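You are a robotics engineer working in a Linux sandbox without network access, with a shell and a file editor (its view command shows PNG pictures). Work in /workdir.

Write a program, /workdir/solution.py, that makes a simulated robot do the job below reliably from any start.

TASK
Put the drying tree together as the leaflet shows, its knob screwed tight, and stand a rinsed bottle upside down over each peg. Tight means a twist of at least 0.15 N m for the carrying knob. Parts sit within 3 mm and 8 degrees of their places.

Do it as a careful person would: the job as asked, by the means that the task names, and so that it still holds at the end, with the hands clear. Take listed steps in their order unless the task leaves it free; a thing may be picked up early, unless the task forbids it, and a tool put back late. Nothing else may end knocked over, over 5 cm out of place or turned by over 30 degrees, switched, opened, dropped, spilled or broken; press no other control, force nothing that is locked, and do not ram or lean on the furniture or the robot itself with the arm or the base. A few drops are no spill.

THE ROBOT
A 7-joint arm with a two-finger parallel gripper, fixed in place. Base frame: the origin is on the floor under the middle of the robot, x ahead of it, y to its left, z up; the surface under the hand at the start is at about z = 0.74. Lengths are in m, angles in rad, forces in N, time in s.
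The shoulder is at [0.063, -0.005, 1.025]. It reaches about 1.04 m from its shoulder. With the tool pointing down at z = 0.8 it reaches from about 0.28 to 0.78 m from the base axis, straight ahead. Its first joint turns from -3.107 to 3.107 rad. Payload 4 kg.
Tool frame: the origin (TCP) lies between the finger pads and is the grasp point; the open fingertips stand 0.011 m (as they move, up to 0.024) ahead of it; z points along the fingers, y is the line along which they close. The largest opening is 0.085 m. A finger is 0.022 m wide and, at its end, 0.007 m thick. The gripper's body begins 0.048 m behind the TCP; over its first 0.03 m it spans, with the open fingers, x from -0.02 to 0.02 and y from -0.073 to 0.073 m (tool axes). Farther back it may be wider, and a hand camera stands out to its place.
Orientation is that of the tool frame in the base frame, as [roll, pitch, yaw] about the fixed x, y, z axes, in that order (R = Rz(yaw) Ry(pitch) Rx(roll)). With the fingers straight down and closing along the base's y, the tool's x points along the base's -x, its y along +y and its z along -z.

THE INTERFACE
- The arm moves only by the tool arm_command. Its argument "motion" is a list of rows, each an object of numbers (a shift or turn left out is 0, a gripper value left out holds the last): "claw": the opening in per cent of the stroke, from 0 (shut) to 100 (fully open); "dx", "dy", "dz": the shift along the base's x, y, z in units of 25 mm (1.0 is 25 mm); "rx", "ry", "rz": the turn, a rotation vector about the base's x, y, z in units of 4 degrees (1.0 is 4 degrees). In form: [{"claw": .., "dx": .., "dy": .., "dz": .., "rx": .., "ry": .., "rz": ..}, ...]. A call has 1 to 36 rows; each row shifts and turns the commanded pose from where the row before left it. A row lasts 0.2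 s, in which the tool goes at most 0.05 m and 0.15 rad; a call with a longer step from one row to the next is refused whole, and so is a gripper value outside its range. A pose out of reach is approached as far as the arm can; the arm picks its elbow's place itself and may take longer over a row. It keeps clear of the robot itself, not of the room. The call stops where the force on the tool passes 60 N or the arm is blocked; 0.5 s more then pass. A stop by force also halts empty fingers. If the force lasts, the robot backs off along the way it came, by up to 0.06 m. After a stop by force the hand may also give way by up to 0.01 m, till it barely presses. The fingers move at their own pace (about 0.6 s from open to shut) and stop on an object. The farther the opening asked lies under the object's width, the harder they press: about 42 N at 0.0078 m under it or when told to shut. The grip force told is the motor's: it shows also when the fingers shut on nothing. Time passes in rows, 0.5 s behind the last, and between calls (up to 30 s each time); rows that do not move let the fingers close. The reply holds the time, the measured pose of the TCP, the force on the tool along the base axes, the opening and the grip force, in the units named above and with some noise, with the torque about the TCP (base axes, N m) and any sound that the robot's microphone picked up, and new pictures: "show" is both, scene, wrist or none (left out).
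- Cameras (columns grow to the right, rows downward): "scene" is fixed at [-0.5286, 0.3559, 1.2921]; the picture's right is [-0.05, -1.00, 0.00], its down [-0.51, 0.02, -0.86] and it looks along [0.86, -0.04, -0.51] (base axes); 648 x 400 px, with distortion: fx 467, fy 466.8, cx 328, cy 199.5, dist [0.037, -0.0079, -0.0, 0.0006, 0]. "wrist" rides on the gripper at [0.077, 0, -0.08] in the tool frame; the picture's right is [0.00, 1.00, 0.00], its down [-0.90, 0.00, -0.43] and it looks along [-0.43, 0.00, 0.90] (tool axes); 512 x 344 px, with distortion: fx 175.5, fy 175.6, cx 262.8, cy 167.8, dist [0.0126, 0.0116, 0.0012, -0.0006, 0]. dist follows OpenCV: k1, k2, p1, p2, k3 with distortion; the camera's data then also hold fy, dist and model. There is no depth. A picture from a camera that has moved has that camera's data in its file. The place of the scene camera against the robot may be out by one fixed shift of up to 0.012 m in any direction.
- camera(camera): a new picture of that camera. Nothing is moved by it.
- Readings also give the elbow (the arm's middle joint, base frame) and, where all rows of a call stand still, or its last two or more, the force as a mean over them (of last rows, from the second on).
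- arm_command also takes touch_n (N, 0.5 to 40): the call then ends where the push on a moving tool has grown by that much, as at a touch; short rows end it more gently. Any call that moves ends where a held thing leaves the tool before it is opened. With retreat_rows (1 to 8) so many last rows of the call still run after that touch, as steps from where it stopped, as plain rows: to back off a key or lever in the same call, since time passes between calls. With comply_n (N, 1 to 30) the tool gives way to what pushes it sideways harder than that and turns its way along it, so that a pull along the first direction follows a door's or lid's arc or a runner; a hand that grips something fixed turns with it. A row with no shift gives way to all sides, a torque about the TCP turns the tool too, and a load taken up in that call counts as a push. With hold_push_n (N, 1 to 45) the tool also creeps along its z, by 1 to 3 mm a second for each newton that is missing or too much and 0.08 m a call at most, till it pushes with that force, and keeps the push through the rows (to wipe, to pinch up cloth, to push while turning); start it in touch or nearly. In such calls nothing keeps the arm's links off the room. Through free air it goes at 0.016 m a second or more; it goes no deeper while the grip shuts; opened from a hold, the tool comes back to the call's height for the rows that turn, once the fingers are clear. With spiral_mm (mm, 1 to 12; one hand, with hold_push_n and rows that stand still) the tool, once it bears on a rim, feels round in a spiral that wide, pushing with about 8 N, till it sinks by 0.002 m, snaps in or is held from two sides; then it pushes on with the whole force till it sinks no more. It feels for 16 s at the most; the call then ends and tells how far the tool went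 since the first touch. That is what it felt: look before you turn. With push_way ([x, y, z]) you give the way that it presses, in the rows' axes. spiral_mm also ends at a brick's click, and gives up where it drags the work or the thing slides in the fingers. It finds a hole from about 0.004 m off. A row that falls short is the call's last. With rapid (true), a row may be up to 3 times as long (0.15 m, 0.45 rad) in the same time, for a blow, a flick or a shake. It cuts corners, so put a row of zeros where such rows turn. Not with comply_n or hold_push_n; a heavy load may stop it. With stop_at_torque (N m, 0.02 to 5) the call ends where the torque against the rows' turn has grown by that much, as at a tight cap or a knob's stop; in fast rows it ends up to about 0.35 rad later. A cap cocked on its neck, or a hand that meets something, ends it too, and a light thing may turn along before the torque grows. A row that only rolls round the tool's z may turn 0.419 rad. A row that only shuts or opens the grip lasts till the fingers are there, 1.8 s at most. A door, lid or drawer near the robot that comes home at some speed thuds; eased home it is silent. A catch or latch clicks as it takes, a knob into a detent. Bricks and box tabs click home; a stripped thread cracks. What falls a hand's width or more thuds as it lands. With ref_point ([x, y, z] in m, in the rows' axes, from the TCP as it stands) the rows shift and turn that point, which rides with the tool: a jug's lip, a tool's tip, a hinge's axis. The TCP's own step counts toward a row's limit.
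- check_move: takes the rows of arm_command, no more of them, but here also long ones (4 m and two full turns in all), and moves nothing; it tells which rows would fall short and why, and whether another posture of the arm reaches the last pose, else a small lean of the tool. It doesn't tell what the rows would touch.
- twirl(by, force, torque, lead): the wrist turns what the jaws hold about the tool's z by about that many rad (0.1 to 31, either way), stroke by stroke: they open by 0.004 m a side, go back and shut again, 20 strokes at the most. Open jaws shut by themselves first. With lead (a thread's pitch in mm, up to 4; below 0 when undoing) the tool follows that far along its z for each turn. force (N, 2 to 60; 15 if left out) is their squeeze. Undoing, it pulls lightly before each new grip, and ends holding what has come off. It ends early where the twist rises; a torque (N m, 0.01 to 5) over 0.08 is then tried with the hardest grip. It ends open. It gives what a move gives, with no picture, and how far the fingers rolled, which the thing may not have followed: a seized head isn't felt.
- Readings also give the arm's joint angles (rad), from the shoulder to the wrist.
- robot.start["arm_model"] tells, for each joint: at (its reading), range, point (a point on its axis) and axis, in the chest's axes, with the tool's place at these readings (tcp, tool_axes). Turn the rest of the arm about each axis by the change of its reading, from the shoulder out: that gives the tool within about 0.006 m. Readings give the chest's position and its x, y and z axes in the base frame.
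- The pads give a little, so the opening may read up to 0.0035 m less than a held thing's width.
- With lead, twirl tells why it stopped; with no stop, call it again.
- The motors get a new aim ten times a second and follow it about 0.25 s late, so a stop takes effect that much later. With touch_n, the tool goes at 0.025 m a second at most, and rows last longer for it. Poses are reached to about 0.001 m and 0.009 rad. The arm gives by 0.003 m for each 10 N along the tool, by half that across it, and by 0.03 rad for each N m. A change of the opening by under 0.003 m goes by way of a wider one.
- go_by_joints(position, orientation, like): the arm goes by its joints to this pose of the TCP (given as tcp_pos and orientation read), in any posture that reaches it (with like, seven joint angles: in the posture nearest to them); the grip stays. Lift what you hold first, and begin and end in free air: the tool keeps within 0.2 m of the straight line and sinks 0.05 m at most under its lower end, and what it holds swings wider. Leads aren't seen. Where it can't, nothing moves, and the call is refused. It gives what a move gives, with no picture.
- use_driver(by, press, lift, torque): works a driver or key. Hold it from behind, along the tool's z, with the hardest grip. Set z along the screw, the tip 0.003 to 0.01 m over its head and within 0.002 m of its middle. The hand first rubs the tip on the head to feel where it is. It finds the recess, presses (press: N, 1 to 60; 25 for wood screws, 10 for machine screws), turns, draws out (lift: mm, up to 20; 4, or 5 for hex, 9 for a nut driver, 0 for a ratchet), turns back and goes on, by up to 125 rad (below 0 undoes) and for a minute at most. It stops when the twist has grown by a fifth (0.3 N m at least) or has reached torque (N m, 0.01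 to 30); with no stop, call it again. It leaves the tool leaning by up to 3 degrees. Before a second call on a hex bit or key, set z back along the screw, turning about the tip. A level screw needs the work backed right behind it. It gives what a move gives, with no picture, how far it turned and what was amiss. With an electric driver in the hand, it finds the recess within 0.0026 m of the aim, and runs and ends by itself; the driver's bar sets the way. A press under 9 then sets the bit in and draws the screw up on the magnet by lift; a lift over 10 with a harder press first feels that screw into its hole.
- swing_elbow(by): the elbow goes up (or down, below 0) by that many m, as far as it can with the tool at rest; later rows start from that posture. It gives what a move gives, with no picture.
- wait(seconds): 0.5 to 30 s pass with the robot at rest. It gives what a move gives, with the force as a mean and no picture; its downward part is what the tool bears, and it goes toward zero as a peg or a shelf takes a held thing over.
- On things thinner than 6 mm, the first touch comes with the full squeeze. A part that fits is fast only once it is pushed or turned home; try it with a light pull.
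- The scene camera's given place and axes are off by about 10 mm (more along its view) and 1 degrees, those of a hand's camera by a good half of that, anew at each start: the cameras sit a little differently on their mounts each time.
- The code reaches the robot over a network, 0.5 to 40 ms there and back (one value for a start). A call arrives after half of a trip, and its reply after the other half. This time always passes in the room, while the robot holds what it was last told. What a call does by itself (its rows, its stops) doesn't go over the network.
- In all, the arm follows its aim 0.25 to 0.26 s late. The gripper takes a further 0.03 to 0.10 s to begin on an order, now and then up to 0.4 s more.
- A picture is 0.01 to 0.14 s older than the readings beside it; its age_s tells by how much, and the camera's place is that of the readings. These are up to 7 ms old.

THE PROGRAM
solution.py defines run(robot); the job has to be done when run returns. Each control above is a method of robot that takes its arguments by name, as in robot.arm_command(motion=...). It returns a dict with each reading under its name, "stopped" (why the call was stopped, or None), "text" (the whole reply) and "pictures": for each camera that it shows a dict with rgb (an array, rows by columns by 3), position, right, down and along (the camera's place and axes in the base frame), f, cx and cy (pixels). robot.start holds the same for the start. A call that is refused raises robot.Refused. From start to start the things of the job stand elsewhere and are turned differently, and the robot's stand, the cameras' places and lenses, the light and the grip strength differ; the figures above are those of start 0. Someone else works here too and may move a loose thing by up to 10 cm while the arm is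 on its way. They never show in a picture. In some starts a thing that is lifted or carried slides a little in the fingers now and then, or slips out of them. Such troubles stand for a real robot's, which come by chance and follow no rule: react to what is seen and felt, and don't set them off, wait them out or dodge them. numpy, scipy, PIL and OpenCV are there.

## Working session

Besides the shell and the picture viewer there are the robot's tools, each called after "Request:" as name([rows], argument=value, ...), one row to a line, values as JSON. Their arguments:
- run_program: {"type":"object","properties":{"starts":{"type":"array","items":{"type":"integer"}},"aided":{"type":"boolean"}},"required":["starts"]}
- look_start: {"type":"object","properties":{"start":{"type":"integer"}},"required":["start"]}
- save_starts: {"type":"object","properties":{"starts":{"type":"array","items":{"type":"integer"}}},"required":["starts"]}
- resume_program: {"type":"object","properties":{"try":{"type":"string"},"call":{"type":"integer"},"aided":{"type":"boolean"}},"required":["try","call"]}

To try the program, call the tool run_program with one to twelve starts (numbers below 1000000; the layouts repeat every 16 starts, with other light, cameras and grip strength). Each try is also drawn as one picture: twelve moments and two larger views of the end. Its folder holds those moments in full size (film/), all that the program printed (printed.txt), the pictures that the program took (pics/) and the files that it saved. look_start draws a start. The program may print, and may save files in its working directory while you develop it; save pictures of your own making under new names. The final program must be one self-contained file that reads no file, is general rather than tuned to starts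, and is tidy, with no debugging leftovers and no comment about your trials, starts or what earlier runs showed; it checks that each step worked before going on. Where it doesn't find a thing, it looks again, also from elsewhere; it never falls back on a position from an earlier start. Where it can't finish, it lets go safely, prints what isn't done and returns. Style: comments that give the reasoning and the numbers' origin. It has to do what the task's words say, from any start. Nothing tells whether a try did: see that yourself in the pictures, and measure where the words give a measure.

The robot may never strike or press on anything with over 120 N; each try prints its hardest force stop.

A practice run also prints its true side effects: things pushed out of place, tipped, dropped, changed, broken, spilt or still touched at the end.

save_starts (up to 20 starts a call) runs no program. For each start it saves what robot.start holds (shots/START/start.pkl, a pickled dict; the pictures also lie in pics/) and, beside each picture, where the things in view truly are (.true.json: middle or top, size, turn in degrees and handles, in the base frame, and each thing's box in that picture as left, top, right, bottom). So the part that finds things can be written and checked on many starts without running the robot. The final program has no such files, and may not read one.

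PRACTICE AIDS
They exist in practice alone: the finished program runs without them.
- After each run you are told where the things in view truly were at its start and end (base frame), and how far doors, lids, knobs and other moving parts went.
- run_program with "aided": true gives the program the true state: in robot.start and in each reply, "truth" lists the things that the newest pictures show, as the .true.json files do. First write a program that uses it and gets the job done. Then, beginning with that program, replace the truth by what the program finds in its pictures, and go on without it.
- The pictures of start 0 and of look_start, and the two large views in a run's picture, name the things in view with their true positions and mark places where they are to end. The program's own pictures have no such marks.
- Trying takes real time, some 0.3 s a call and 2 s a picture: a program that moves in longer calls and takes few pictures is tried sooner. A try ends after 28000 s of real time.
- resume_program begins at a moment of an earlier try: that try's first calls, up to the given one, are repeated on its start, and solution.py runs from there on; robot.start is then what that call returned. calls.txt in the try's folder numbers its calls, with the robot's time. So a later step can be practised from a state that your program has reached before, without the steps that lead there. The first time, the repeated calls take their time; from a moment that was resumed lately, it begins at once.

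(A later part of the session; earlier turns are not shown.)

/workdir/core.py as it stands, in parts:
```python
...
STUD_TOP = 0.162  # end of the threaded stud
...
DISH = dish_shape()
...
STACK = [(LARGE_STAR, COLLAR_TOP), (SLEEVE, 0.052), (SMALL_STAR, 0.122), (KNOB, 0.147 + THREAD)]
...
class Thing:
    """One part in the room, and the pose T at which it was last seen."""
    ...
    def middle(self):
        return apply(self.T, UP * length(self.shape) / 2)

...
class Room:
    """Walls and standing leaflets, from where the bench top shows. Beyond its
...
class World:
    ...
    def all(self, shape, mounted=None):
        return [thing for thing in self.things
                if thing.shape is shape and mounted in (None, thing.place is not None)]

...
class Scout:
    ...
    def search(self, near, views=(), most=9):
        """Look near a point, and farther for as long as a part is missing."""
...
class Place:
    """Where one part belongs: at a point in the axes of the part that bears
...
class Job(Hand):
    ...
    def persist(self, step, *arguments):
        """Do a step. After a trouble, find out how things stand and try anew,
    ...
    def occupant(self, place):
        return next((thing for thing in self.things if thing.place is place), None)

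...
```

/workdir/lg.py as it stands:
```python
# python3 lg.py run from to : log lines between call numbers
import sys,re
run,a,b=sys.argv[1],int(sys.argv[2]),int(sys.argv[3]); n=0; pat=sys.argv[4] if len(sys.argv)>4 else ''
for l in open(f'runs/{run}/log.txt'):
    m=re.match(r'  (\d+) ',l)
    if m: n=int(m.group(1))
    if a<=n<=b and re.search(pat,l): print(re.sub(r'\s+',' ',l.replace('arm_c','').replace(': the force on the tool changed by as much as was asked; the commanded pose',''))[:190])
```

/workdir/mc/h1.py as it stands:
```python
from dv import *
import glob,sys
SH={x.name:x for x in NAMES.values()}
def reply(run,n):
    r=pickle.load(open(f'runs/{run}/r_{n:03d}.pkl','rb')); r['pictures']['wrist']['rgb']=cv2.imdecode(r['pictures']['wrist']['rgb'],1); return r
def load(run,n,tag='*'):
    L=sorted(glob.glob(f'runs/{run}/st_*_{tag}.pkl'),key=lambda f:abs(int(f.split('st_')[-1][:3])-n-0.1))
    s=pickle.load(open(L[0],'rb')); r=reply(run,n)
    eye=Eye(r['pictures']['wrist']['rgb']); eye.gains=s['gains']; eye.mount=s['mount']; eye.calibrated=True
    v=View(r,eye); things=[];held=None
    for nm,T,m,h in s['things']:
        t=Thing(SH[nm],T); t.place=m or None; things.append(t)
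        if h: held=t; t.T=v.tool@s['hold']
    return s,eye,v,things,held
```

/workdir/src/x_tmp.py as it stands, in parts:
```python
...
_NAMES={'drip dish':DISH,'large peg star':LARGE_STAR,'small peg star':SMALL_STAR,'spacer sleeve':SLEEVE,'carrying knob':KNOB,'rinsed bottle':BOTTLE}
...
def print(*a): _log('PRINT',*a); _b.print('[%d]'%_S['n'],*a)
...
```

Request:
run_program(starts=[0,13,7,1,15,8,3,10,2,9,6,12], aided=true)

```text
start 0: the program ran to its end; ended at 974 s after 402 calls; force stops 0; side effects: none; picture: runs/016_start0/film.png
truly, at the start (base frame, m): drip dish middle [0.311, 0.361, 0.821], turned -45.0 degrees; large peg star middle [0.203, 0.646, 0.771], turned -65.0 degrees; spacer sleeve middle [0.593, 0.169, 0.775], turned 123.0 degrees; small peg star middle [0.437, 0.526, 0.771], turned -61.0 degrees; rinsed bottle middle [-0.031, 0.601, 0.764], turned -46.0 degrees; rinsed bottle middle [0.011, 0.558, 0.764], turned -46.0 degrees; rinsed bottle middle [0.052, 0.515, 0.764], turned -46.0 degrees; rinsed bottle middle [0.094, 0.472, 0.764], turned -46.0 degrees; rinsed bottle middle [0.408, 0.157, 0.764], turned -36.0 degrees; rinsed bottle middle [0.457, 0.122, 0.764], turned -36.0 degrees; rinsed bottle middle [0.505, 0.086, 0.764], turned -36.0 degrees; rinsed bottle middle [0.553, 0.05, 0.764], turned -36.0 degrees; carrying knob middle [0.527, 0.267, 0.774], turned -148.0 degrees; drying tree leaflet middle [0.669, 0.308, 0.873], turned -45.0 degrees; bottle tray middle [0.481, 0.104, 0.747], turned -36.0 degrees
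truly, at the end (base frame, m): drip dish middle [0.311, 0.361, 0.821], turned -45.0 degrees; large peg star middle [0.311, 0.361, 0.793], turned -46.0 degrees; spacer sleeve middle [0.311, 0.36, 0.827], turned 135.0 degrees; small peg star middle [0.311, 0.36, 0.893], turned -47.0 degrees; rinsed bottle middle [0.314, 0.447, 0.825], turned -123.0 degrees; rinsed bottle middle [0.309, 0.275, 0.825], turned 17.0 degrees; rinsed bottle middle [0.396, 0.359, 0.825], turned 27.0 degrees; rinsed bottle middle [0.342, 0.391, 0.925], turned 63.0 degrees; rinsed bottle middle [0.34, 0.328, 0.925], turned 3.0 degrees; rinsed bottle middle [0.282, 0.392, 0.925], turned -140.0 degrees; rinsed bottle middle [0.279, 0.331, 0.925], turned 3.0 degrees; rinsed bottle middle [0.225, 0.362, 0.825], turned -117.0 degrees; carrying knob middle [0.311, 0.361, 0.921], turned -145.0 degrees; drying tree leaflet middle [0.669, 0.308, 0.873], turned -45.0 degrees; bottle tray middle [0.481, 0.103, 0.747], turned -36.0 degrees
[111] Trouble: the carrying knob slipped out of the fingers
real 1034s, sim 974s, 402 calls
[402] The tree and all its bottles are up.

start 13: the program ran to its end; ended at 1034 s after 430 calls; force stops 0; side effects: none; picture: runs/016_start13/film.png
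truly, at the start (base frame, m): drip dish middle [0.398, -0.033, 0.821], turned -90.0 degrees; large peg star middle [0.583, 0.294, 0.771], turned -46.0 degrees; spacer sleeve middle [0.504, -0.185, 0.775], turned -172.0 degrees; small peg star middle [0.611, 0.038, 0.771], turned 13.0 degrees; rinsed bottle middle [0.347, 0.383, 0.764], turned -90.0 degrees; rinsed bottle middle [0.348, 0.323, 0.764], turned -90.0 degrees; rinsed bottle middle [0.348, 0.263, 0.764], turned -90.0 degrees; rinsed bottle middle [0.349, 0.203, 0.764], turned -90.0 degrees; rinsed bottle middle [0.368, -0.21, 0.764], turned -90.0 degrees; rinsed bottle middle [0.368, -0.27, 0.764], turned -90.0 degrees; rinsed bottle middle [0.368, -0.33, 0.764], turned -90.0 degrees; rinsed bottle middle [0.368, -0.39, 0.764], turned -90.0 degrees; carrying knob middle [0.488, -0.36, 0.774], turned 62.0 degrees; bottle tray middle [0.348, 0.293, 0.747], turned -90.0 degrees
truly, at the end (base frame, m): drip dish middle [0.43, 0.012, 0.821], turned -89.0 degrees; large peg star middle [0.43, 0.011, 0.793], turned -88.0 degrees; spacer sleeve middle [0.43, 0.012, 0.827], turned -177.0 degrees; small peg star middle [0.43, 0.012, 0.893], turned 2.0 degrees; rinsed bottle middle [0.493, -0.046, 0.825], turned -4.0 degrees; rinsed bottle middle [0.365, 0.07, 0.825], turned -155.0 degrees; rinsed bottle middle [0.386, 0.01, 0.925], turned -139.0 degrees; rinsed bottle middle [0.431, -0.033, 0.925], turned 5.0 degrees; rinsed bottle middle [0.428, 0.056, 0.925], turned -155.0 degrees; rinsed bottle middle [0.473, 0.011, 0.925], turned 16.0 degrees; rinsed bottle middle [0.372, -0.051, 0.825], turned -21.0 degrees; rinsed bottle middle [0.488, 0.075, 0.825], turned -169.0 degrees; carrying knob middle [0.43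, 0.012, 0.921], turned -127.0 degrees; bottle tray middle [0.347, 0.293, 0.747], turned -90.0 degrees
[137] Trouble: the carrying knob slipped out of the fingers
real 1074s, sim 1034s, 430 calls
[430] The tree and all its bottles are up.

start 7: the program ran to its end; ended at 1059 s after 410 calls; force stops 0; side effects: none; picture: runs/016_start7/film.png
truly, at the start (base frame, m): drip dish middle [0.453, 0.361, 0.821], turned -45.0 degrees; large peg star middle [0.283, 0.715, 0.771], turned -144.0 degrees; spacer sleeve middle [0.726, -0.032, 0.775], turned -101.0 degrees; small peg star middle [0.477, 0.59, 0.771], turned 22.0 degrees; rinsed bottle middle [0.109, 0.611, 0.764], turned -46.0 degrees; rinsed bottle middle [0.151, 0.568, 0.764], turned -46.0 degrees; rinsed bottle middle [0.192, 0.524, 0.764], turned -46.0 degrees; rinsed bottle middle [0.234, 0.481, 0.764], turned -46.0 degrees; rinsed bottle middle [0.522, 0.187, 0.764], turned -47.0 degrees; rinsed bottle middle [0.563, 0.143, 0.764], turned -47.0 degrees; rinsed bottle middle [0.603, 0.099, 0.764], turned -47.0 degrees; rinsed bottle middle [0.644, 0.055, 0.764], turned -47.0 degrees; carrying knob middle [0.7, 0.189, 0.774], turned -1.0 degrees; bottle tray middle [0.172, 0.546, 0.747], turned -46.0 degrees; strainer cup middle [-0.042, 0.742, 0.771], turned -45.0 degrees; tap spigot middle [0.004, 0.788, 0.774], turned -45.0 degrees
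truly, at the end (base frame, m): drip dish middle [0.453, 0.361, 0.821], turned -45.0 degrees; large peg star middle [0.452, 0.36, 0.793], turned -135.0 degrees; spacer sleeve middle [0.453, 0.361, 0.827], turned -47.0 degrees; small peg star middle [0.453, 0.361, 0.893], turned 45.0 degrees; rinsed bottle middle [0.368, 0.359, 0.825], turned -111.0 degrees; rinsed bottle middle [0.423, 0.33, 0.925], turned -96.0 degrees; rinsed bottle middle [0.422, 0.392, 0.925], turned -111.0 degrees; rinsed bottle middle [0.483, 0.392, 0.925], turned -90.0 degrees; rinsed bottle middle [0.484, 0.332, 0.925], turned 1.0 degrees; rinsed bottle middle [0.453, 0.275, 0.825], turned -7.0 degrees; rinsed bottle middle [0.453, 0.447, 0.825], turned -121.0 degrees; carrying knob middle [0.453, 0.361, 0.921], turned -44.0 degrees; bottle tray middle [0.171, 0.547, 0.747], turned -46.0 degrees; strainer cup middle [-0.042, 0.742, 0.771], turned -45.0 degrees
[89] Trouble: the fingers did not close on the small peg star
real 1180s, sim 1059s, 410 calls
[410] The tree and all its bottles are up.

start 1: the program ran to its end; ended at 966 s after 385 calls; force stops 0; side effects: none; picture: runs/016_start1/film.png
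truly, at the start (base frame, m): drip dish middle [0.443, 0.279, 0.821], turned -51.0 degrees; large peg star middle [0.283, 0.683, 0.771], turned -132.0 degrees; spacer sleeve middle [0.67, 0.18, 0.775], turned 142.0 degrees; small peg star middle [0.429, 0.576, 0.771], turned -131.0 degrees; rinsed bottle middle [0.128, 0.565, 0.764], turned -44.0 degrees; rinsed bottle middle [0.171, 0.524, 0.764], turned -44.0 degrees; rinsed bottle middle [0.215, 0.483, 0.764], turned -44.0 degrees; rinsed bottle middle [0.258, 0.441, 0.764], turned -44.0 degrees; rinsed bottle middle [0.55, 0.101, 0.764], turned -44.0 degrees; rinsed bottle middle [0.593, 0.059, 0.764], turned -44.0 degrees; rinsed bottle middle [0.636, 0.017, 0.764], turned -44.0 degrees; rinsed bottle middle [0.679, -0.025, 0.764], turned -44.0 degrees; carrying knob middle [0.756, 0.052, 0.774], turned 53.0 degrees; bottle tray middle [0.193, 0.503, 0.747], turned -44.0 degrees
truly, at the end (base frame, m): drip dish middle [0.443, 0.278, 0.821], turned -51.0 degrees; large peg star middle [0.443, 0.278, 0.793], turned -142.0 degrees; spacer sleeve middle [0.444, 0.278, 0.827], turned 129.0 degrees; small peg star middle [0.444, 0.278, 0.893], turned -142.0 degrees; rinsed bottle middle [0.453, 0.363, 0.825], turned -126.0 degrees; rinsed bottle middle [0.433, 0.193, 0.825], turned 5.0 degrees; rinsed bottle middle [0.471, 0.244, 0.925], turned 16.0 degrees; rinsed bottle middle [0.478, 0.306, 0.925], turned 37.0 degrees; rinsed bottle middle [0.417, 0.314, 0.925], turned -106.0 degrees; rinsed bottle middle [0.409, 0.252, 0.925], turned 10.0 degrees; rinsed bottle middle [0.357, 0.287, 0.825], turned -110.0 degrees; carrying knob middle [0.443, 0.278, 0.921], turned 26.0 degrees; bottle tray middle [0.192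, 0.504, 0.747], turned -44.0 degrees
real 1018s, sim 966s, 385 calls
[385] The tree and all its bottles are up.

start 15: the program ran to its end; ended at 1160 s after 497 calls; force stops 0; side effects: none; picture: runs/016_start15/film.png
truly, at the start (base frame, m): drip dish middle [0.403, -0.131, 0.821], turned -86.0 degrees; large peg star middle [0.624, 0.261, 0.771], turned -76.0 degrees; spacer sleeve middle [0.488, -0.352, 0.775], turned 72.0 degrees; small peg star middle [0.625, 0.065, 0.771], turned -180.0 degrees; rinsed bottle middle [0.422, 0.249, 0.764], turned -88.0 degrees; rinsed bottle middle [0.424, 0.189, 0.764], turned -88.0 degrees; rinsed bottle middle [0.426, 0.129, 0.764], turned -88.0 degrees; rinsed bottle middle [0.428, 0.069, 0.764], turned -88.0 degrees; rinsed bottle middle [0.368, -0.31, 0.764], turned -90.0 degrees; rinsed bottle middle [0.368, -0.37, 0.764], turned -90.0 degrees; rinsed bottle middle [0.368, -0.43, 0.764], turned -90.0 degrees; rinsed bottle middle [0.368, -0.49, 0.764], turned -90.0 degrees; carrying knob middle [0.323, -0.593, 0.774], turned 170.0 degrees; bottle tray middle [0.368, -0.4, 0.747], turned -90.0 degrees; drying tree leaflet middle [0.641, -0.405, 0.873], turned -90.0 degrees
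truly, at the end (base frame, m): drip dish middle [0.402, -0.131, 0.821], turned -85.0 degrees; large peg star middle [0.402, -0.132, 0.793], turned -84.0 degrees; spacer sleeve middle [0.402, -0.132, 0.827], turned 98.0 degrees; small peg star middle [0.402, -0.132, 0.893], turned -174.0 degrees; rinsed bottle middle [0.349, -0.2, 0.825], turned -29.0 degrees; rinsed bottle middle [0.358, -0.137, 0.925], turned -23.0 degrees; rinsed bottle middle [0.408, -0.175, 0.925], turned -15.0 degrees; rinsed bottle middle [0.396, -0.088, 0.925], turned -158.0 degrees; rinsed bottle middle [0.446, -0.128, 0.925], turned 153.0 degrees; rinsed bottle middle [0.456, -0.063, 0.825], turned -165.0 degrees; rinsed bottle middle [0.336, -0.078, 0.825], turned 169.0 degrees; rinsed bottle middle [0.47, -0.185, 0.825], turned -10.0 degrees; carrying knob middle [0.402, -0.131, 0.921], turned 139.0 degrees; bottle tray middle [0.368, -0.401, 0.747], turned -90.0 degrees; drying tree leaflet middle [0.641, -0.405, 0.873], turned -90.0 degrees
real 1206s, sim 1160s, 497 calls
[497] The tree and all its bottles are up.

start 8: the program ran to its end; ended at 1036 s after 426 calls; force stops 0; side effects: none; picture: runs/016_start8/film.png
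truly, at the start (base frame, m): drip dish middle [0.317, 0.395, 0.821], turned -44.0 degrees; large peg star middle [0.189, 0.76, 0.771], turned -44.0 degrees; spacer sleeve middle [0.489, 0.332, 0.775], turned 81.0 degrees; small peg star middle [0.335, 0.661, 0.771], turned -19.0 degrees; rinsed bottle middle [0.041, 0.633, 0.764], turned -49.0 degrees; rinsed bottle middle [0.08, 0.587, 0.764], turned -49.0 degrees; rinsed bottle middle [0.119, 0.542, 0.764], turned -49.0 degrees; rinsed bottle middle [0.158, 0.496, 0.764], turned -49.0 degrees; rinsed bottle middle [0.408, 0.235, 0.764], turned -45.0 degrees; rinsed bottle middle [0.451, 0.192, 0.764], turned -45.0 degrees; rinsed bottle middle [0.493, 0.15, 0.764], turned -45.0 degrees; rinsed bottle middle [0.536, 0.108, 0.764], turned -45.0 degrees; carrying knob middle [0.4, 0.526, 0.774], turned 133.0 degrees; bottle tray middle [0.472, 0.171, 0.747], turned -45.0 degrees; drying tree leaflet middle [0.703, 0.342, 0.873], turned -44.0 degrees; bottle tray middle [0.099, 0.565, 0.747], turned -49.0 degrees
truly, at the end (base frame, m): drip dish middle [0.317, 0.395, 0.821], turned -44.0 degrees; large peg star middle [0.317, 0.396, 0.793], turned -44.0 degrees; spacer sleeve middle [0.317, 0.395, 0.827], turned 136.0 degrees; small peg star middle [0.317, 0.396, 0.893], turned -44.0 degrees; rinsed bottle middle [0.316, 0.481, 0.825], turned -121.0 degrees; rinsed bottle middle [0.318, 0.311, 0.825], turned 2.0 degrees; rinsed bottle middle [0.231, 0.394, 0.825], turned -125.0 degrees; rinsed bottle middle [0.349, 0.365, 0.925], turned 20.0 degrees; rinsed bottle middle [0.286, 0.426, 0.925], turned -129.0 degrees; rinsed bottle middle [0.286, 0.365, 0.925], turned -1.0 degrees; rinsed bottle middle [0.347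, 0.427, 0.925], turned -15.0 degrees; carrying knob middle [0.317, 0.395, 0.921], turned 124.0 degrees; bottle tray middle [0.471, 0.172, 0.747], turned -45.0 degrees
real 1121s, sim 1036s, 426 calls
[426] The tree and all its bottles are up.

start 3: the program ran to its end; ended at 1211 s after 498 calls; force stops 0; side effects: none; picture: runs/016_start3/film.png
truly, at the start (base frame, m): drip dish middle [0.302, 0.338, 0.821], turned -44.0 degrees; large peg star middle [0.225, 0.753, 0.771], turned 129.0 degrees; spacer sleeve middle [0.475, 0.295, 0.775], turned -66.0 degrees; small peg star middle [0.377, 0.608, 0.771], turned -82.0 degrees; rinsed bottle middle [0.042, 0.59, 0.764], turned -46.0 degrees; rinsed bottle middle [0.084, 0.547, 0.764], turned -46.0 degrees; rinsed bottle middle [0.125, 0.503, 0.764], turned -46.0 degrees; rinsed bottle middle [0.167, 0.46, 0.764], turned -46.0 degrees; rinsed bottle middle [0.434, 0.193, 0.764], turned -47.0 degrees; rinsed bottle middle [0.474, 0.149, 0.764], turned -47.0 degrees; rinsed bottle middle [0.515, 0.105, 0.764], turned -47.0 degrees; rinsed bottle middle [0.556, 0.061, 0.764], turned -47.0 degrees; carrying knob middle [0.425, 0.48, 0.774], turned -155.0 degrees; bottle tray middle [0.495, 0.127, 0.747], turned -47.0 degrees; bottle tray middle [0.104, 0.525, 0.747], turned -46.0 degrees; drying tree leaflet middle [0.659, 0.308, 0.873], turned -45.0 degrees
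truly, at the end (base frame, m): drip dish middle [0.302, 0.339, 0.821], turned -44.0 degrees; large peg star middle [0.302, 0.338, 0.793], turned 45.0 degrees; spacer sleeve middle [0.302, 0.339, 0.827], turned -45.0 degrees; small peg star middle [0.302, 0.339, 0.893], turned -135.0 degrees; rinsed bottle middle [0.301, 0.425, 0.825], turned -74.0 degrees; rinsed bottle middle [0.303, 0.252, 0.825], turned 12.0 degrees; rinsed bottle middle [0.387, 0.338, 0.825], turned 10.0 degrees; rinsed bottle middle [0.333, 0.371, 0.925], turned 70.0 degrees; rinsed bottle middle [0.332, 0.308, 0.925], turned 7.0 degrees; rinsed bottle middle [0.272, 0.369, 0.925], turned -144.0 degrees; rinsed bottle middle [0.271, 0.308, 0.925], turned 6.0 degrees; rinsed bottle middle [0.216, 0.339, 0.825], turned -142.0 degrees; carrying knob middle [0.302, 0.339, 0.921], turned -166.0 degrees; bottle tray middle [0.495, 0.127, 0.747], turned -47.0 degrees; drying tree leaflet middle [0.659, 0.308, 0.873], turned -45.0 degrees
real 1247s, sim 1211s, 498 calls
[498] The tree and all its bottles are up.

start 10: the program ran to its end; ended at 1055 s after 455 calls; force stops 0; side effects: none; picture: runs/016_start10/film.png
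truly, at the start (base frame, m): drip dish middle [0.315, 0.343, 0.821], turned -44.0 degrees; large peg star middle [0.172, 0.751, 0.771], turned 124.0 degrees; spacer sleeve middle [0.59, -0.035, 0.775], turned -145.0 degrees; small peg star middle [0.309, 0.628, 0.771], turned -53.0 degrees; rinsed bottle middle [-0.01, 0.641, 0.764], turned -56.0 degrees; rinsed bottle middle [0.024, 0.591, 0.764], turned -56.0 degrees; rinsed bottle middle [0.057, 0.542, 0.764], turned -56.0 degrees; rinsed bottle middle [0.091, 0.492, 0.764], turned -56.0 degrees; rinsed bottle middle [0.409, 0.182, 0.764], turned -45.0 degrees; rinsed bottle middle [0.451, 0.14, 0.764], turned -45.0 degrees; rinsed bottle middle [0.493, 0.098, 0.764], turned -45.0 degrees; rinsed bottle middle [0.536, 0.055, 0.764], turned -45.0 degrees; carrying knob middle [0.443, 0.484, 0.774], turned -91.0 degrees; bottle tray middle [0.041, 0.567, 0.747], turned -56.0 degrees
truly, at the end (base frame, m): drip dish middle [0.315, 0.343, 0.821], turned -44.0 degrees; large peg star middle [0.315, 0.343, 0.793], turned 138.0 degrees; spacer sleeve middle [0.315, 0.343, 0.827], turned -135.0 degrees; small peg star middle [0.315, 0.343, 0.893], turned -43.0 degrees; rinsed bottle middle [0.31, 0.43, 0.825], turned -114.0 degrees; rinsed bottle middle [0.32, 0.259, 0.825], turned -8.0 degrees; rinsed bottle middle [0.399, 0.348, 0.825], turned 39.0 degrees; rinsed bottle middle [0.229, 0.337, 0.825], turned -138.0 degrees; rinsed bottle middle [0.346, 0.314, 0.925], turned 7.0 degrees; rinsed bottle middle [0.281, 0.371, 0.925], turned -143.0 degrees; rinsed bottle middle [0.285, 0.312, 0.925], turned 0.0 degrees; rinsed bottle middle [0.345, 0.374, 0.925], turned 64.0 degrees; carrying knob middle [0.315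, 0.343, 0.921], turned -98.0 degrees; bottle tray middle [0.041, 0.566, 0.747], turned -56.0 degrees
[43] Trouble: the large peg star slipped out of the fingers
real 1132s, sim 1055s, 455 calls
[455] The tree and all its bottles are up.

start 2: the program ran to its end; ended at 1119 s after 470 calls; force stops 0; side effects: none; picture: runs/016_start2/film.png
truly, at the start (base frame, m): drip dish middle [0.402, 0.081, 0.821], turned 174.0 degrees; large peg star middle [0.577, 0.461, 0.771], turned 156.0 degrees; spacer sleeve middle [0.581, 0.059, 0.775], turned -7.0 degrees; small peg star middle [0.619, 0.241, 0.771], turned 162.0 degrees; rinsed bottle middle [0.371, 0.469, 0.764], turned -87.0 degrees; rinsed bottle middle [0.375, 0.409, 0.764], turned -87.0 degrees; rinsed bottle middle [0.377, 0.349, 0.764], turned -87.0 degrees; rinsed bottle middle [0.38, 0.289, 0.764], turned -87.0 degrees; rinsed bottle middle [0.376, -0.157, 0.764], turned -72.0 degrees; rinsed bottle middle [0.394, -0.214, 0.764], turned -72.0 degrees; rinsed bottle middle [0.413, -0.271, 0.764], turned -72.0 degrees; rinsed bottle middle [0.431, -0.328, 0.764], turned -72.0 degrees; carrying knob middle [0.678, 0.12, 0.774], turned 165.0 degrees; drying tree leaflet middle [0.641, -0.205, 0.873], turned -90.0 degrees; bottle tray middle [0.404, -0.243, 0.747], turned -72.0 degrees
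truly, at the end (base frame, m): drip dish middle [0.401, 0.081, 0.821], turned 174.0 degrees; large peg star middle [0.402, 0.081, 0.793], turned 174.0 degrees; spacer sleeve middle [0.401, 0.081, 0.827], turned -6.0 degrees; small peg star middle [0.402, 0.081, 0.893], turned 174.0 degrees; rinsed bottle middle [0.468, 0.135, 0.825], turned -172.0 degrees; rinsed bottle middle [0.335, 0.027, 0.825], turned 6.0 degrees; rinsed bottle middle [0.347, 0.147, 0.825], turned -148.0 degrees; rinsed bottle middle [0.358, 0.087, 0.925], turned 175.0 degrees; rinsed bottle middle [0.397, 0.038, 0.925], turned -5.0 degrees; rinsed bottle middle [0.407, 0.126, 0.925], turned -166.0 degrees; rinsed bottle middle [0.445, 0.078, 0.925], turned 31.0 degrees; rinsed bottle middle [0.455, 0.016, 0.825], turned 9.0 degrees; carrying knob middle [0.401, 0.081, 0.921], turned 88.0 degrees; drying tree leaflet middle [0.641, -0.205, 0.873], turned -90.0 degrees; bottle tray middle [0.403, -0.242, 0.747], turned -72.0 degrees
[88] Trouble: the small peg star slipped out of the fingers
[109] Trouble: the small peg star slipped out of the fingers
[365] Trouble: the bottle slipped out of the fingers
real 1166s, sim 1119s, 470 calls
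[470] The tree and all its bottles are up.

start 9: the program ran to its end; ended at 1103 s after 437 calls; force stops 0; side effects: none; picture: runs/016_start9/film.png
truly, at the start (base frame, m): drip dish middle [0.372, 0.28, 0.821], turned -44.0 degrees; large peg star middle [0.274, 0.641, 0.771], turned -147.0 degrees; spacer sleeve middle [0.53, 0.438, 0.775], turned -129.0 degrees; small peg star middle [0.447, 0.516, 0.771], turned -122.0 degrees; rinsed bottle middle [0.074, 0.543, 0.764], turned -44.0 degrees; rinsed bottle middle [0.117, 0.501, 0.764], turned -44.0 degrees; rinsed bottle middle [0.16, 0.46, 0.764], turned -44.0 degrees; rinsed bottle middle [0.203, 0.418, 0.764], turned -44.0 degrees; rinsed bottle middle [0.486, 0.092, 0.764], turned -38.0 degrees; rinsed bottle middle [0.533, 0.054, 0.764], turned -38.0 degrees; rinsed bottle middle [0.58, 0.017, 0.764], turned -38.0 degrees; rinsed bottle middle [0.627, -0.02, 0.764], turned -38.0 degrees; carrying knob middle [0.541, 0.217, 0.774], turned -52.0 degrees; bottle tray middle [0.557, 0.036, 0.747], turned -38.0 degrees; drying tree leaflet middle [0.739, 0.237, 0.873], turned -45.0 degrees
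truly, at the end (base frame, m): drip dish middle [0.372, 0.28, 0.821], turned -44.0 degrees; large peg star middle [0.372, 0.28, 0.793], turned 135.0 degrees; spacer sleeve middle [0.372, 0.28, 0.827], turned -134.0 degrees; small peg star middle [0.372, 0.279, 0.893], turned -134.0 degrees; rinsed bottle middle [0.286, 0.28, 0.825], turned -118.0 degrees; rinsed bottle middle [0.371, 0.195, 0.825], turned 30.0 degrees; rinsed bottle middle [0.341, 0.249, 0.925], turned 34.0 degrees; rinsed bottle middle [0.404, 0.247, 0.925], turned 23.0 degrees; rinsed bottle middle [0.341, 0.309, 0.925], turned -116.0 degrees; rinsed bottle middle [0.404, 0.312, 0.925], turned -12.0 degrees; rinsed bottle middle [0.373, 0.367, 0.825], turned -121.0 degrees; rinsed bottle middle [0.458, 0.282, 0.825], turned 32.0 degrees; carrying knob middle [0.372, 0.28, 0.921], turned -69.0 degrees; bottle tray middle [0.556, 0.036, 0.747], turned -38.0 degrees; drying tree leaflet middle [0.739, 0.237, 0.873], turned -45.0 degrees
[43] Trouble: the large peg star slipped out of the fingers
[211] Trouble: the bottle slipped out of the fingers
real 1101s, sim 1103s, 437 calls
[437] The tree and all its bottles are up.

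start 6: the program ran to its end; ended at 1038 s after 435 calls; force stops 0; side effects: none; picture: runs/016_start6/film.png
truly, at the start (base frame, m): drip dish middle [0.346, 0.467, 0.821], turned -45.0 degrees; large peg star middle [0.294, 0.777, 0.771], turned -96.0 degrees; spacer sleeve middle [0.504, 0.39, 0.775], turned 72.0 degrees; small peg star middle [0.468, 0.651, 0.771], turned -64.0 degrees; rinsed bottle middle [0.064, 0.708, 0.764], turned -58.0 degrees; rinsed bottle middle [0.095, 0.657, 0.764], turned -58.0 degrees; rinsed bottle middle [0.127, 0.606, 0.764], turned -58.0 degrees; rinsed bottle middle [0.158, 0.555, 0.764], turned -58.0 degrees; rinsed bottle middle [0.431, 0.29, 0.764], turned -44.0 degrees; rinsed bottle middle [0.474, 0.248, 0.764], turned -44.0 degrees; rinsed bottle middle [0.517, 0.207, 0.764], turned -44.0 degrees; rinsed bottle middle [0.56, 0.165, 0.764], turned -44.0 degrees; carrying knob middle [0.656, 0.088, 0.774], turned -161.0 degrees; bottle tray middle [0.495, 0.228, 0.747], turned -44.0 degrees; drying tree leaflet middle [0.704, 0.414, 0.873], turned -45.0 degrees
truly, at the end (base frame, m): drip dish middle [0.347, 0.467, 0.821], turned -45.0 degrees; large peg star middle [0.347, 0.466, 0.793], turned -48.0 degrees; spacer sleeve middle [0.347, 0.467, 0.827], turned 44.0 degrees; small peg star middle [0.347, 0.467, 0.893], turned -46.0 degrees; rinsed bottle middle [0.343, 0.381, 0.825], turned -35.0 degrees; rinsed bottle middle [0.35, 0.553, 0.825], turned -117.0 degrees; rinsed bottle middle [0.433, 0.463, 0.825], turned 35.0 degrees; rinsed bottle middle [0.261, 0.471, 0.825], turned -113.0 degrees; rinsed bottle middle [0.375, 0.437, 0.925], turned 18.0 degrees; rinsed bottle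 middle [0.315, 0.499, 0.925], turned -116.0 degrees; rinsed bottle middle [0.314, 0.437, 0.925], turned -4.0 degrees; rinsed bottle middle [0.377, 0.497, 0.925], turned -47.0 degrees; carrying knob middle [0.347, 0.467, 0.921], turned -115.0 degrees; bottle tray middle [0.497, 0.226, 0.747], turned -44.0 degrees; drying tree leaflet middle [0.704, 0.414, 0.873], turned -45.0 degrees
[90] Trouble: the small peg star slipped out of the fingers
real 1075s, sim 1038s, 435 calls
[435] The tree and all its bottles are up.

start 12: the program ran to its end; ended at 556 s after 207 calls; force stops 0; side effects: dt knob on the floor; picture: runs/016_start12/film.png
truly, at the start (base frame, m): drip dish middle [0.382, 0.29, 0.821], turned -45.0 degrees; large peg star middle [0.257, 0.674, 0.771], turned -51.0 degrees; spacer sleeve middle [0.594, 0.15, 0.775], turned 141.0 degrees; small peg star middle [0.406, 0.576, 0.771], turned 126.0 degrees; rinsed bottle middle [0.097, 0.526, 0.764], turned -54.0 degrees; rinsed bottle middle [0.132, 0.478, 0.764], turned -54.0 degrees; rinsed bottle middle [0.168, 0.429, 0.764], turned -54.0 degrees; rinsed bottle middle [0.203, 0.381, 0.764], turned -54.0 degrees; rinsed bottle middle [0.476, 0.114, 0.764], turned -49.0 degrees; rinsed bottle middle [0.515, 0.069, 0.764], turned -49.0 degrees; rinsed bottle middle [0.555, 0.024, 0.764], turned -49.0 degrees; rinsed bottle middle [0.594, -0.022, 0.764], turned -49.0 degrees; carrying knob middle [0.356, 0.11, 0.774], turned 151.0 degrees; bottle tray middle [0.15, 0.454, 0.747], turned -54.0 degrees
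truly, at the end (base frame, m): drip dish middle [0.382, 0.29, 0.821], turned -45.0 degrees; large peg star middle [0.381, 0.29, 0.793], turned -45.0 degrees; spacer sleeve middle [0.382, 0.29, 0.827], turned 133.0 degrees; small peg star middle [0.382, 0.291, 0.893], turned 135.0 degrees; rinsed bottle middle [0.097, 0.526, 0.764], turned -54.0 degrees; rinsed bottle middle [0.132, 0.478, 0.764], turned -54.0 degrees; rinsed bottle middle [0.168, 0.429, 0.764], turned -54.0 degrees; rinsed bottle middle [0.203, 0.381, 0.764], turned -54.0 degrees; rinsed bottle middle [0.476, 0.114, 0.764], turned -49.0 degrees; rinsed bottle middle [0.515, 0.069, 0.764], turned -49.0 degrees; rinsed bottle middle [0.555, 0.024, 0.764], turned -49.0 degrees; rinsed bottle middle [0.594, -0.022, 0.764], turned -49.0 degrees; bottle tray middle [0.15, 0.454, 0.747], turned -54.0 degrees
[112] Trouble: the carrying knob slipped out of the fingers
[170] Trouble: no carrying knob that can be gripped was found
[204] Trouble: no carrying knob that can be gripped was found
[204] Trouble: no carrying knob that can be gripped was found
[204] Trouble: no carrying knob that can be gripped was found
[204] Trouble: no carrying knob that can be gripped was found
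[204] Trouble: no carrying knob that can be gripped was found
[204] Trouble: no carrying knob that can be gripped was found
[204] Trouble: no carrying knob that can be gripped was found
[204] Trouble: no carrying knob that can be gripped was found
[204] Trouble: no carrying knob that can be gripped was found
[204] Trouble: no carrying knob that can be gripped was found
[204] Trouble: no carrying knob that can be gripped was found
[204] Trouble: no carrying knob that can be gripped was found
real 614s, sim 556s, 207 calls
[207] Not done: 8 x bottle not in place; 1 x carrying knob not in place; knob not tight
```

```bash
cd /workdir && cat src/x_drop1.py | head -30; for s in 7 1; do echo == $s; python3 lg.py 016_start$s 0 2000 'TAKE|PUT|SHIFT|FINISH|PRINT|BIASED|DROP|RECOVER|SEARCH|SET' | cut -c1-100 | tail -14; done; grep -B10 -A16 "did not close" runs/016_start7/log.txt | grep -E "TAKE|touch|TRACK|claw" | cut -c1-170; cat t19.py | head -30; for r in 016_start15 016_start3 016_start8; do grep -c "^FINISH" runs/$r/log.txt; done
```

```text
# experiment: drop each kind of part, photograph it
def run(robot):
    job=Job(robot); job.survey(); W=job.world; arm=job.arm
    rng=np.random.default_rng(int(abs(robot.start['tcp_pos'][0])*1e4))
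    for shape in (KNOB,SLEEVE,BOTTLE,SMALL_STAR,BOTTLE):
        try:
            if shape is BOTTLE: pl=Place(BOTTLE,job.dish,(0.06,0.06,0.03),0.08)
            else: pl=Place(shape,job.dish,(0,0,.12),STUD_TOP)
            t,g,q=job.pick(pl); job.take(t,g,q)
            at=t.middle(); to=job.dish.T[:3,3]-at; to[2]=0; to/=norm(to)
            d=to*rng.uniform(0,.04)+UP*rng.uniform(-.02,.04)
            T=shifted(arm.T,d)@pose(turn=(0,rng.choice([-1,1])*rng.uniform(.1,.3),0))
            rows=arm.rows(T,.02); rows=[dict(r) for r in rows]; rows[-1]['claw']=100*(shape.width+.02)/STROKE
            arm.call('arm_command',motion=rows+[{'dx':0.}]*5)
            _log('DROPPED',shape.name,at*1e3,arm.reply.get('heard'))
            W.held=None; job.things.remove(t); arm.line(shifted(arm.T,UP*.1))
            for st in job.stations(at)[:3]:
                job.look_from(*st)
            for u in _S['truth']:
                if _NAMES.get(u['name']) is shape: _log('TRUE',u['name'],u['centre'],u['tilt'],u['yaw'])
        except Trouble as e: print(e)
== 7
 SETTLE bottle [-0.9 -0.5 -1.1] lean 90.0/90 130/1.00 
PUT at [ -0. -44. 7.5] slant 80 camz -0.99 
TAKE bottle [232.7 481.5 762.9] lean 90 real 976s 
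 SETTLE bottle [-0.7 0. -0.9] lean 90.0/90 126/1.00 
PUT at [ 0. 44. 7.5] slant 70 camz -0.94 
SHIFT bottle 
TAKE bottle [521.6 186.6 764.1] lean 90 real 1052s 
 SETTLE bottle [-0.9 -0.6 -0.7] lean 90.0/90 110/0.99 
SET DOWN 1 
TAKE bottle [345.8 575. 795.2] lean 0 real 1111s 
 SETTLE bottle [-0.1 0.9 0.4] lean 0.0/180 81/0.72 
PUT at [44. 0. 7.5] slant 0 camz -0.00 
FINISH 
PRINT The tree and all its bottles are up. 
== 1
 SETTLE bottle [-0.6 0.3 -0.9] lean 90.0/90 119/1.00 
PUT at [ -0. -44. 7.5] slant 70 camz -0.94 
TAKE bottle [549.4 100.6 763.9] lean 90 real 830s 
 SETTLE bottle [-0.6 0.5 -1. ] lean 90.0/90 124/1.00 
PUT at [ 0. 44. 7.5] slant 62 camz -0.89 
SHIFT bottle 
TAKE bottle [257.5 441.7 763.3] lean 90 real 906s 
 SETTLE bottle [-1. -0.5 -1.2] lean 90.0/90 113/1.00 
SET DOWN 1 
TAKE bottle [ 34.2 640.6 795.1] lean 0 real 949s 
 SETTLE bottle [-0.3 0.3 0.4] lean 0.0/180 83/0.76 
PUT at [44. 0. 7.5] slant 0 camz -0.00 
FINISH 
PRINT The tree and all its bottles are up. 
  81 238s arm_c claw32   d [0.  0.  0.1] z268.7 F [0.42, 0.3, 0.11] w27.9 
  TRACK small  [0.1 0.  0.6] lean 0.1/0 yaw -0.5 282/0.98
  86 251s arm_c   touch d [ -0.1   2.3 -80.5] res [-0.3  1.5 -0.3  0.3 -0.3 -0.2] z37.7 F [0.1, 0.4, -0.6] w27.9 
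  87 252s arm_c claw0   d [0.1 0.  0.1] z37.8 F [-0.13, -0.29, 0.01] w0.2 
  88 253s arm_c claw32   d [0. 0. 0.] z37.8 F [0.19, -0.08, -0.11] w26.7 
TAKE small peg star [529.3 558.5 771. ] lean 0 real 494s
  96 273s arm_c claw32   d [ 0.   0.  -0.1] z280.1 F [0.01, 0.22, -0.23] w26.7 
  TRACK small  [0.6 0.  0.5] lean 0.0/0 yaw 0.2 279/0.97
  101 283s arm_c   touch d [  0.3  -1.8 -82.5] res [-0.1 -1.5 -2.2  0.2 -0.2 -0.1] z35.8 F [0.4, -1.1, 0.0] w26.7 
# true offsets of the finished tree
from h1 import *
allv=[]
for run in sorted(glob.glob('runs/%s_*'%sys.argv[1])):
    L=sorted(glob.glob(run+'/r_*.pkl'))[-4:]; tr={}
    for f in L:
        for u in pickle.load(open(f,'rb')).get('truth',[]): tr[(u['name'],tuple(np.round(u['centre'],2)))]=u
    tr=list(tr.values()); g=lambda n:[u for u in tr if u['name']==n]
    d=g('drip dish')[0]; c=np.array(d['centre']); out=[]
    for n in ('large peg star','spacer sleeve','small peg star','carrying knob'):
        u=g(n)[0]; out.append('%.1f/%.0f'%(norm((u['centre']-c)[:2])*1e3,wrapped(u['yaw']-d['yaw'],90)))
    out.append('|')
    for u in g('rinsed bottle'):
        b=np.array(u['centre']); sh,st=(LARGE_STAR,g('large peg star')[0]) if b[2]<.87 else (SMALL_STAR,g('small peg star')[0])
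        e=min(norm((apply(pose(st['centre'],UP*st['yaw']*DEG),np.array(sh.grips))-b)[:,:2]))*1e3
        out.append('%.1f'%e); allv.append(e)
    print(run[5:],*out)
print(np.sort(allv)[-15:],np.median(allv)); print(u)
6
6
4
```

```bash
cd /workdir && ls runs/015_start13/st_1[0-3]*; sed -n '129,134p' runs/015_start13/calls.txt | cut -c1-150; ls runs/015_start0/st_1[12]*; sed -n '122,127p' runs/015_start0/calls.txt | cut -c1-150
cat > br.py <<'EOF'
# python3 br.py RUN N TAG [stop] : dev build that goes on from a saved state
import pickle,sys,glob,base64,os
run,n,tag=sys.argv[1],int(sys.argv[2]),sys.argv[3]
s=pickle.load(open(f'runs/{run}/st_{n:03d}_{tag}.pkl','rb'))
st=pickle.load(open('shots/%d/start.pkl'%(int(run.split('start')[1])%16),'rb'))
s['start']={k:st[k] for k in ('arm_model','chest position','chest axes')}
open('src/x_tmp.py','w').write(open('src/x_dev.py').read()+'''
import base64
def run(robot):
    s=_pk.loads(base64.b64decode(%r))
    robot.start.update({**s['start'],'pictures':robot.camera(camera='wrist')['pictures']})
    job=Job(robot); W=job.world; job.eye.mount,job.eye.gains,job.eye.calibrated=s['mount'],s['gains'],True
    W.room=Room.__new__(Room); W.room.__dict__.update(s['room']); SH={x.name:x for x in _NAMES.values()}
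    for nm,T,m,h in s['things']:
        t=Thing(SH[nm],T); t.place=m or None; W.things.append(t)
    job.dish=W.all(DISH)[0]
    places=[Place(shape,job.dish,(0,0,height),STUD_TOP) for shape,height in STACK]
    for p in places:
        for t in W.all(p.shape,mounted=True): t.place=p
    p=next(p for p in places if not job.occupant(p))
    job.search(W.all(p.shape)[0].middle() if W.all(p.shape) else job.dish.T[:3,3])
    print('DONE',job.persist(job.fill,p))
'''%base64.b64encode(pickle.dumps(s)).decode())
os.system('python3 build.py x_tmp.py')
EOF
```

```text
runs/015_start13/st_100_held.pkl
runs/015_start13/st_103_pick.pkl
runs/015_start13/st_103_track.pkl
runs/015_start13/st_107_track.pkl
runs/015_start13/st_125_track.pkl
runs/015_start13/st_131_pick.pkl
runs/015_start13/st_131_search.pkl
runs/015_start13/st_134_track.pkl
129 282.8 s arm_command
130 285.5 s go_by_joints
131 286.2 s arm_command
132 289.3 s arm_command
133 293.7 s go_by_joints
134 294.4 s arm_command
runs/015_start0/st_116_track.pkl
runs/015_start0/st_124_pick.pkl
runs/015_start0/st_124_search.pkl
runs/015_start0/st_127_track.pkl
122 273.9 s arm_command
123 281.8 s go_by_joints
124 282.6 s arm_command
125 287.6 s arm_command
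126 291.7 s go_by_joints
127 292.5 s arm_command
```

```bash
cd /workdir && python3 br.py 015_start13 131 search && python3 -c "import solution"
```

```text
(no output)
```

Request:
resume_program(try="015_start13", call=131, aided=true)

```text
start 13: the program ran to its end; ended at 385 s after 53 calls; force stops 0; side effects: none; picture: runs/017_start13/film.png
truly, at the start (base frame, m): drip dish middle [0.398, -0.033, 0.821], turned -90.0 degrees; large peg star middle [0.583, 0.294, 0.771], turned -46.0 degrees; spacer sleeve middle [0.504, -0.185, 0.775], turned -172.0 degrees; small peg star middle [0.611, 0.038, 0.771], turned 13.0 degrees; rinsed bottle middle [0.347, 0.383, 0.764], turned -90.0 degrees; rinsed bottle middle [0.348, 0.323, 0.764], turned -90.0 degrees; rinsed bottle middle [0.348, 0.263, 0.764], turned -90.0 degrees; rinsed bottle middle [0.349, 0.203, 0.764], turned -90.0 degrees; rinsed bottle middle [0.368, -0.21, 0.764], turned -90.0 degrees; rinsed bottle middle [0.368, -0.27, 0.764], turned -90.0 degrees; rinsed bottle middle [0.368, -0.33, 0.764], turned -90.0 degrees; rinsed bottle middle [0.368, -0.39, 0.764], turned -90.0 degrees; carrying knob middle [0.488, -0.36, 0.774], turned 62.0 degrees; bottle tray middle [0.348, 0.293, 0.747], turned -90.0 degrees
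truly, at the end (base frame, m): drip dish middle [0.398, -0.033, 0.821], turned -90.0 degrees; large peg star middle [0.398, -0.033, 0.793], turned -93.0 degrees; spacer sleeve middle [0.399, -0.034, 0.827], turned 178.0 degrees; small peg star middle [0.398, -0.033, 0.893], turned -2.0 degrees; rinsed bottle middle [0.347, 0.383, 0.764], turned -90.0 degrees; rinsed bottle middle [0.348, 0.323, 0.764], turned -90.0 degrees; rinsed bottle middle [0.348, 0.263, 0.764], turned -90.0 degrees; rinsed bottle middle [0.349, 0.203, 0.764], turned -90.0 degrees; rinsed bottle middle [0.368, -0.21, 0.764], turned -90.0 degrees; rinsed bottle middle [0.368, -0.27, 0.764], turned -90.0 degrees; rinsed bottle middle [0.368, -0.33, 0.764], turned -90.0 degrees; rinsed bottle middle [0.368, -0.39, 0.764], turned -90.0 degrees; carrying knob middle [0.398, -0.033, 0.929], turned -163.0 degrees; bottle tray middle [0.368, -0.3, 0.747], turned -90.0 degrees; drying tree leaflet middle [0.632, -0.282, 0.873], turned -90.0 degrees; bottle tray middle [0.348, 0.293, 0.747], turned -90.0 degrees
[52] DONE True
```

```bash
cd /workdir && python3 lg.py 017_start13 0 99 'TAKE|PUT|SHIFT|PRINT|SET|touch' | cut -c1-150; python3 br.py 015_start0 124 search && python3 -c "import solution"
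```

```text
SHIFT carrying knob 
TAKE carrying knob [ 457.6 -313.6 753. ] lean 90 real 211s 
 SETTLE carryi [-0. 0.2 -0.3] lean 90.0/90 73/1.00 
 12 323s touch d [ 2.2 0.4 -77.7] res [ 1.8 0.5 1.4 0.1 -0.1 -0.1] z34.6 F [-0.3, -0.2, -0.5] w36.1 
SET DOWN 1 
 20 340s touch d [ 0.8 -1. -76.2] res [ 0.7 -0.9 -1.2 -0.1 -0.1 -0.1] z39.1 F [-0.1, -0.1, -0.8] w25.6 
 21 342s touch d [-1. 1.2 -4.2] res [-0.3 0.3 4.6 0.3 0.2 -0.1] z34.9 F [-0.3, -0.5, 0.0] w25.6 stopped in row 8 now lies on the ro stopped in row 8:t
TAKE carrying knob [564.6 70.3 752.6] lean 90 real 249s 
 SETTLE carryi [ 0.4 -0.2 -0.1] lean 90.0/90 79/1.00 
 30 356s touch d [ -0.6 -1.1 -80. ] res [-0.8 -0.5 -0.5 -0.1 0.4 -0.1] z30.2 F [0.5, -0.3, -0.1] w38.2 
PUT at [ 0. 0. 154.] slant 70 camz -0.94 
 39 372s touch d [ 0.3 1.2 -24.8] res [ 0.6 1. -0.5 0.1 0.1 -0.1] z236.5 F [0.9, -0.6, 0.4] w25.8 
 41 374s touch d [ -0.4 -1.6 -15.2] res [ 0.3 -0.4 0.1 0. 0.1 0.1] z221.6 F [1.1, 0.5, 0.3] w25.8 
 42 376s touch d [ 0. 0.7 -2.4] res [ 0.3 0.3 1.7 0.1 -0. 0.2] z219.2 F [2.1, 1.2, -3.6] w25.8 stopped in row 4 now lies on the ro stopped in row 4:th
PRINT DONE True 
```

Request:
resume_program(try="015_start0", call=124, aided=true)

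```text
start 0: the program ran to its end; ended at 688 s after 243 calls; force stops 0; side effects: none; picture: runs/018_start0/film.png
truly, at the start (base frame, m): drip dish middle [0.311, 0.361, 0.821], turned -45.0 degrees; large peg star middle [0.203, 0.646, 0.771], turned -65.0 degrees; spacer sleeve middle [0.593, 0.169, 0.775], turned 123.0 degrees; small peg star middle [0.437, 0.526, 0.771], turned -61.0 degrees; rinsed bottle middle [-0.031, 0.601, 0.764], turned -46.0 degrees; rinsed bottle middle [0.011, 0.558, 0.764], turned -46.0 degrees; rinsed bottle middle [0.052, 0.515, 0.764], turned -46.0 degrees; rinsed bottle middle [0.094, 0.472, 0.764], turned -46.0 degrees; rinsed bottle middle [0.408, 0.157, 0.764], turned -36.0 degrees; rinsed bottle middle [0.457, 0.122, 0.764], turned -36.0 degrees; rinsed bottle middle [0.505, 0.086, 0.764], turned -36.0 degrees; rinsed bottle middle [0.553, 0.05, 0.764], turned -36.0 degrees; carrying knob middle [0.527, 0.267, 0.774], turned -148.0 degrees; drying tree leaflet middle [0.669, 0.308, 0.873], turned -45.0 degrees; bottle tray middle [0.481, 0.104, 0.747], turned -36.0 degrees
truly, at the end (base frame, m): drip dish middle [0.311, 0.361, 0.821], turned -45.0 degrees; large peg star middle [0.311, 0.361, 0.793], turned -45.0 degrees; spacer sleeve middle [0.311, 0.361, 0.827], turned 136.0 degrees; small peg star middle [0.312, 0.361, 0.893], turned -45.0 degrees; rinsed bottle middle [-0.031, 0.601, 0.764], turned -46.0 degrees; rinsed bottle middle [0.011, 0.558, 0.764], turned -46.0 degrees; rinsed bottle middle [0.052, 0.515, 0.764], turned -46.0 degrees; rinsed bottle middle [0.094, 0.472, 0.764], turned -46.0 degrees; rinsed bottle middle [0.408, 0.157, 0.764], turned -36.0 degrees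; rinsed bottle middle [0.457, 0.122, 0.764], turned -36.0 degrees; rinsed bottle middle [0.505, 0.086, 0.764], turned -36.0 degrees; rinsed bottle middle [0.553, 0.05, 0.764], turned -36.0 degrees; carrying knob middle [0.311, 0.361, 0.929], turned -30.0 degrees; drying tree leaflet middle [0.669, 0.308, 0.873], turned -45.0 degrees; bottle tray middle [0.481, 0.104, 0.747], turned -36.0 degrees; bottle tray middle [0.031, 0.537, 0.747], turned -46.0 degrees
[51] Trouble: the carrying knob caught 10 mm over its seat
[98] Trouble: the carrying knob caught 10 mm over its seat
[145] Trouble: the carrying knob caught 12 mm over its seat
[210] Trouble: the carrying knob caught 7 mm over its seat
[242] DONE True
```

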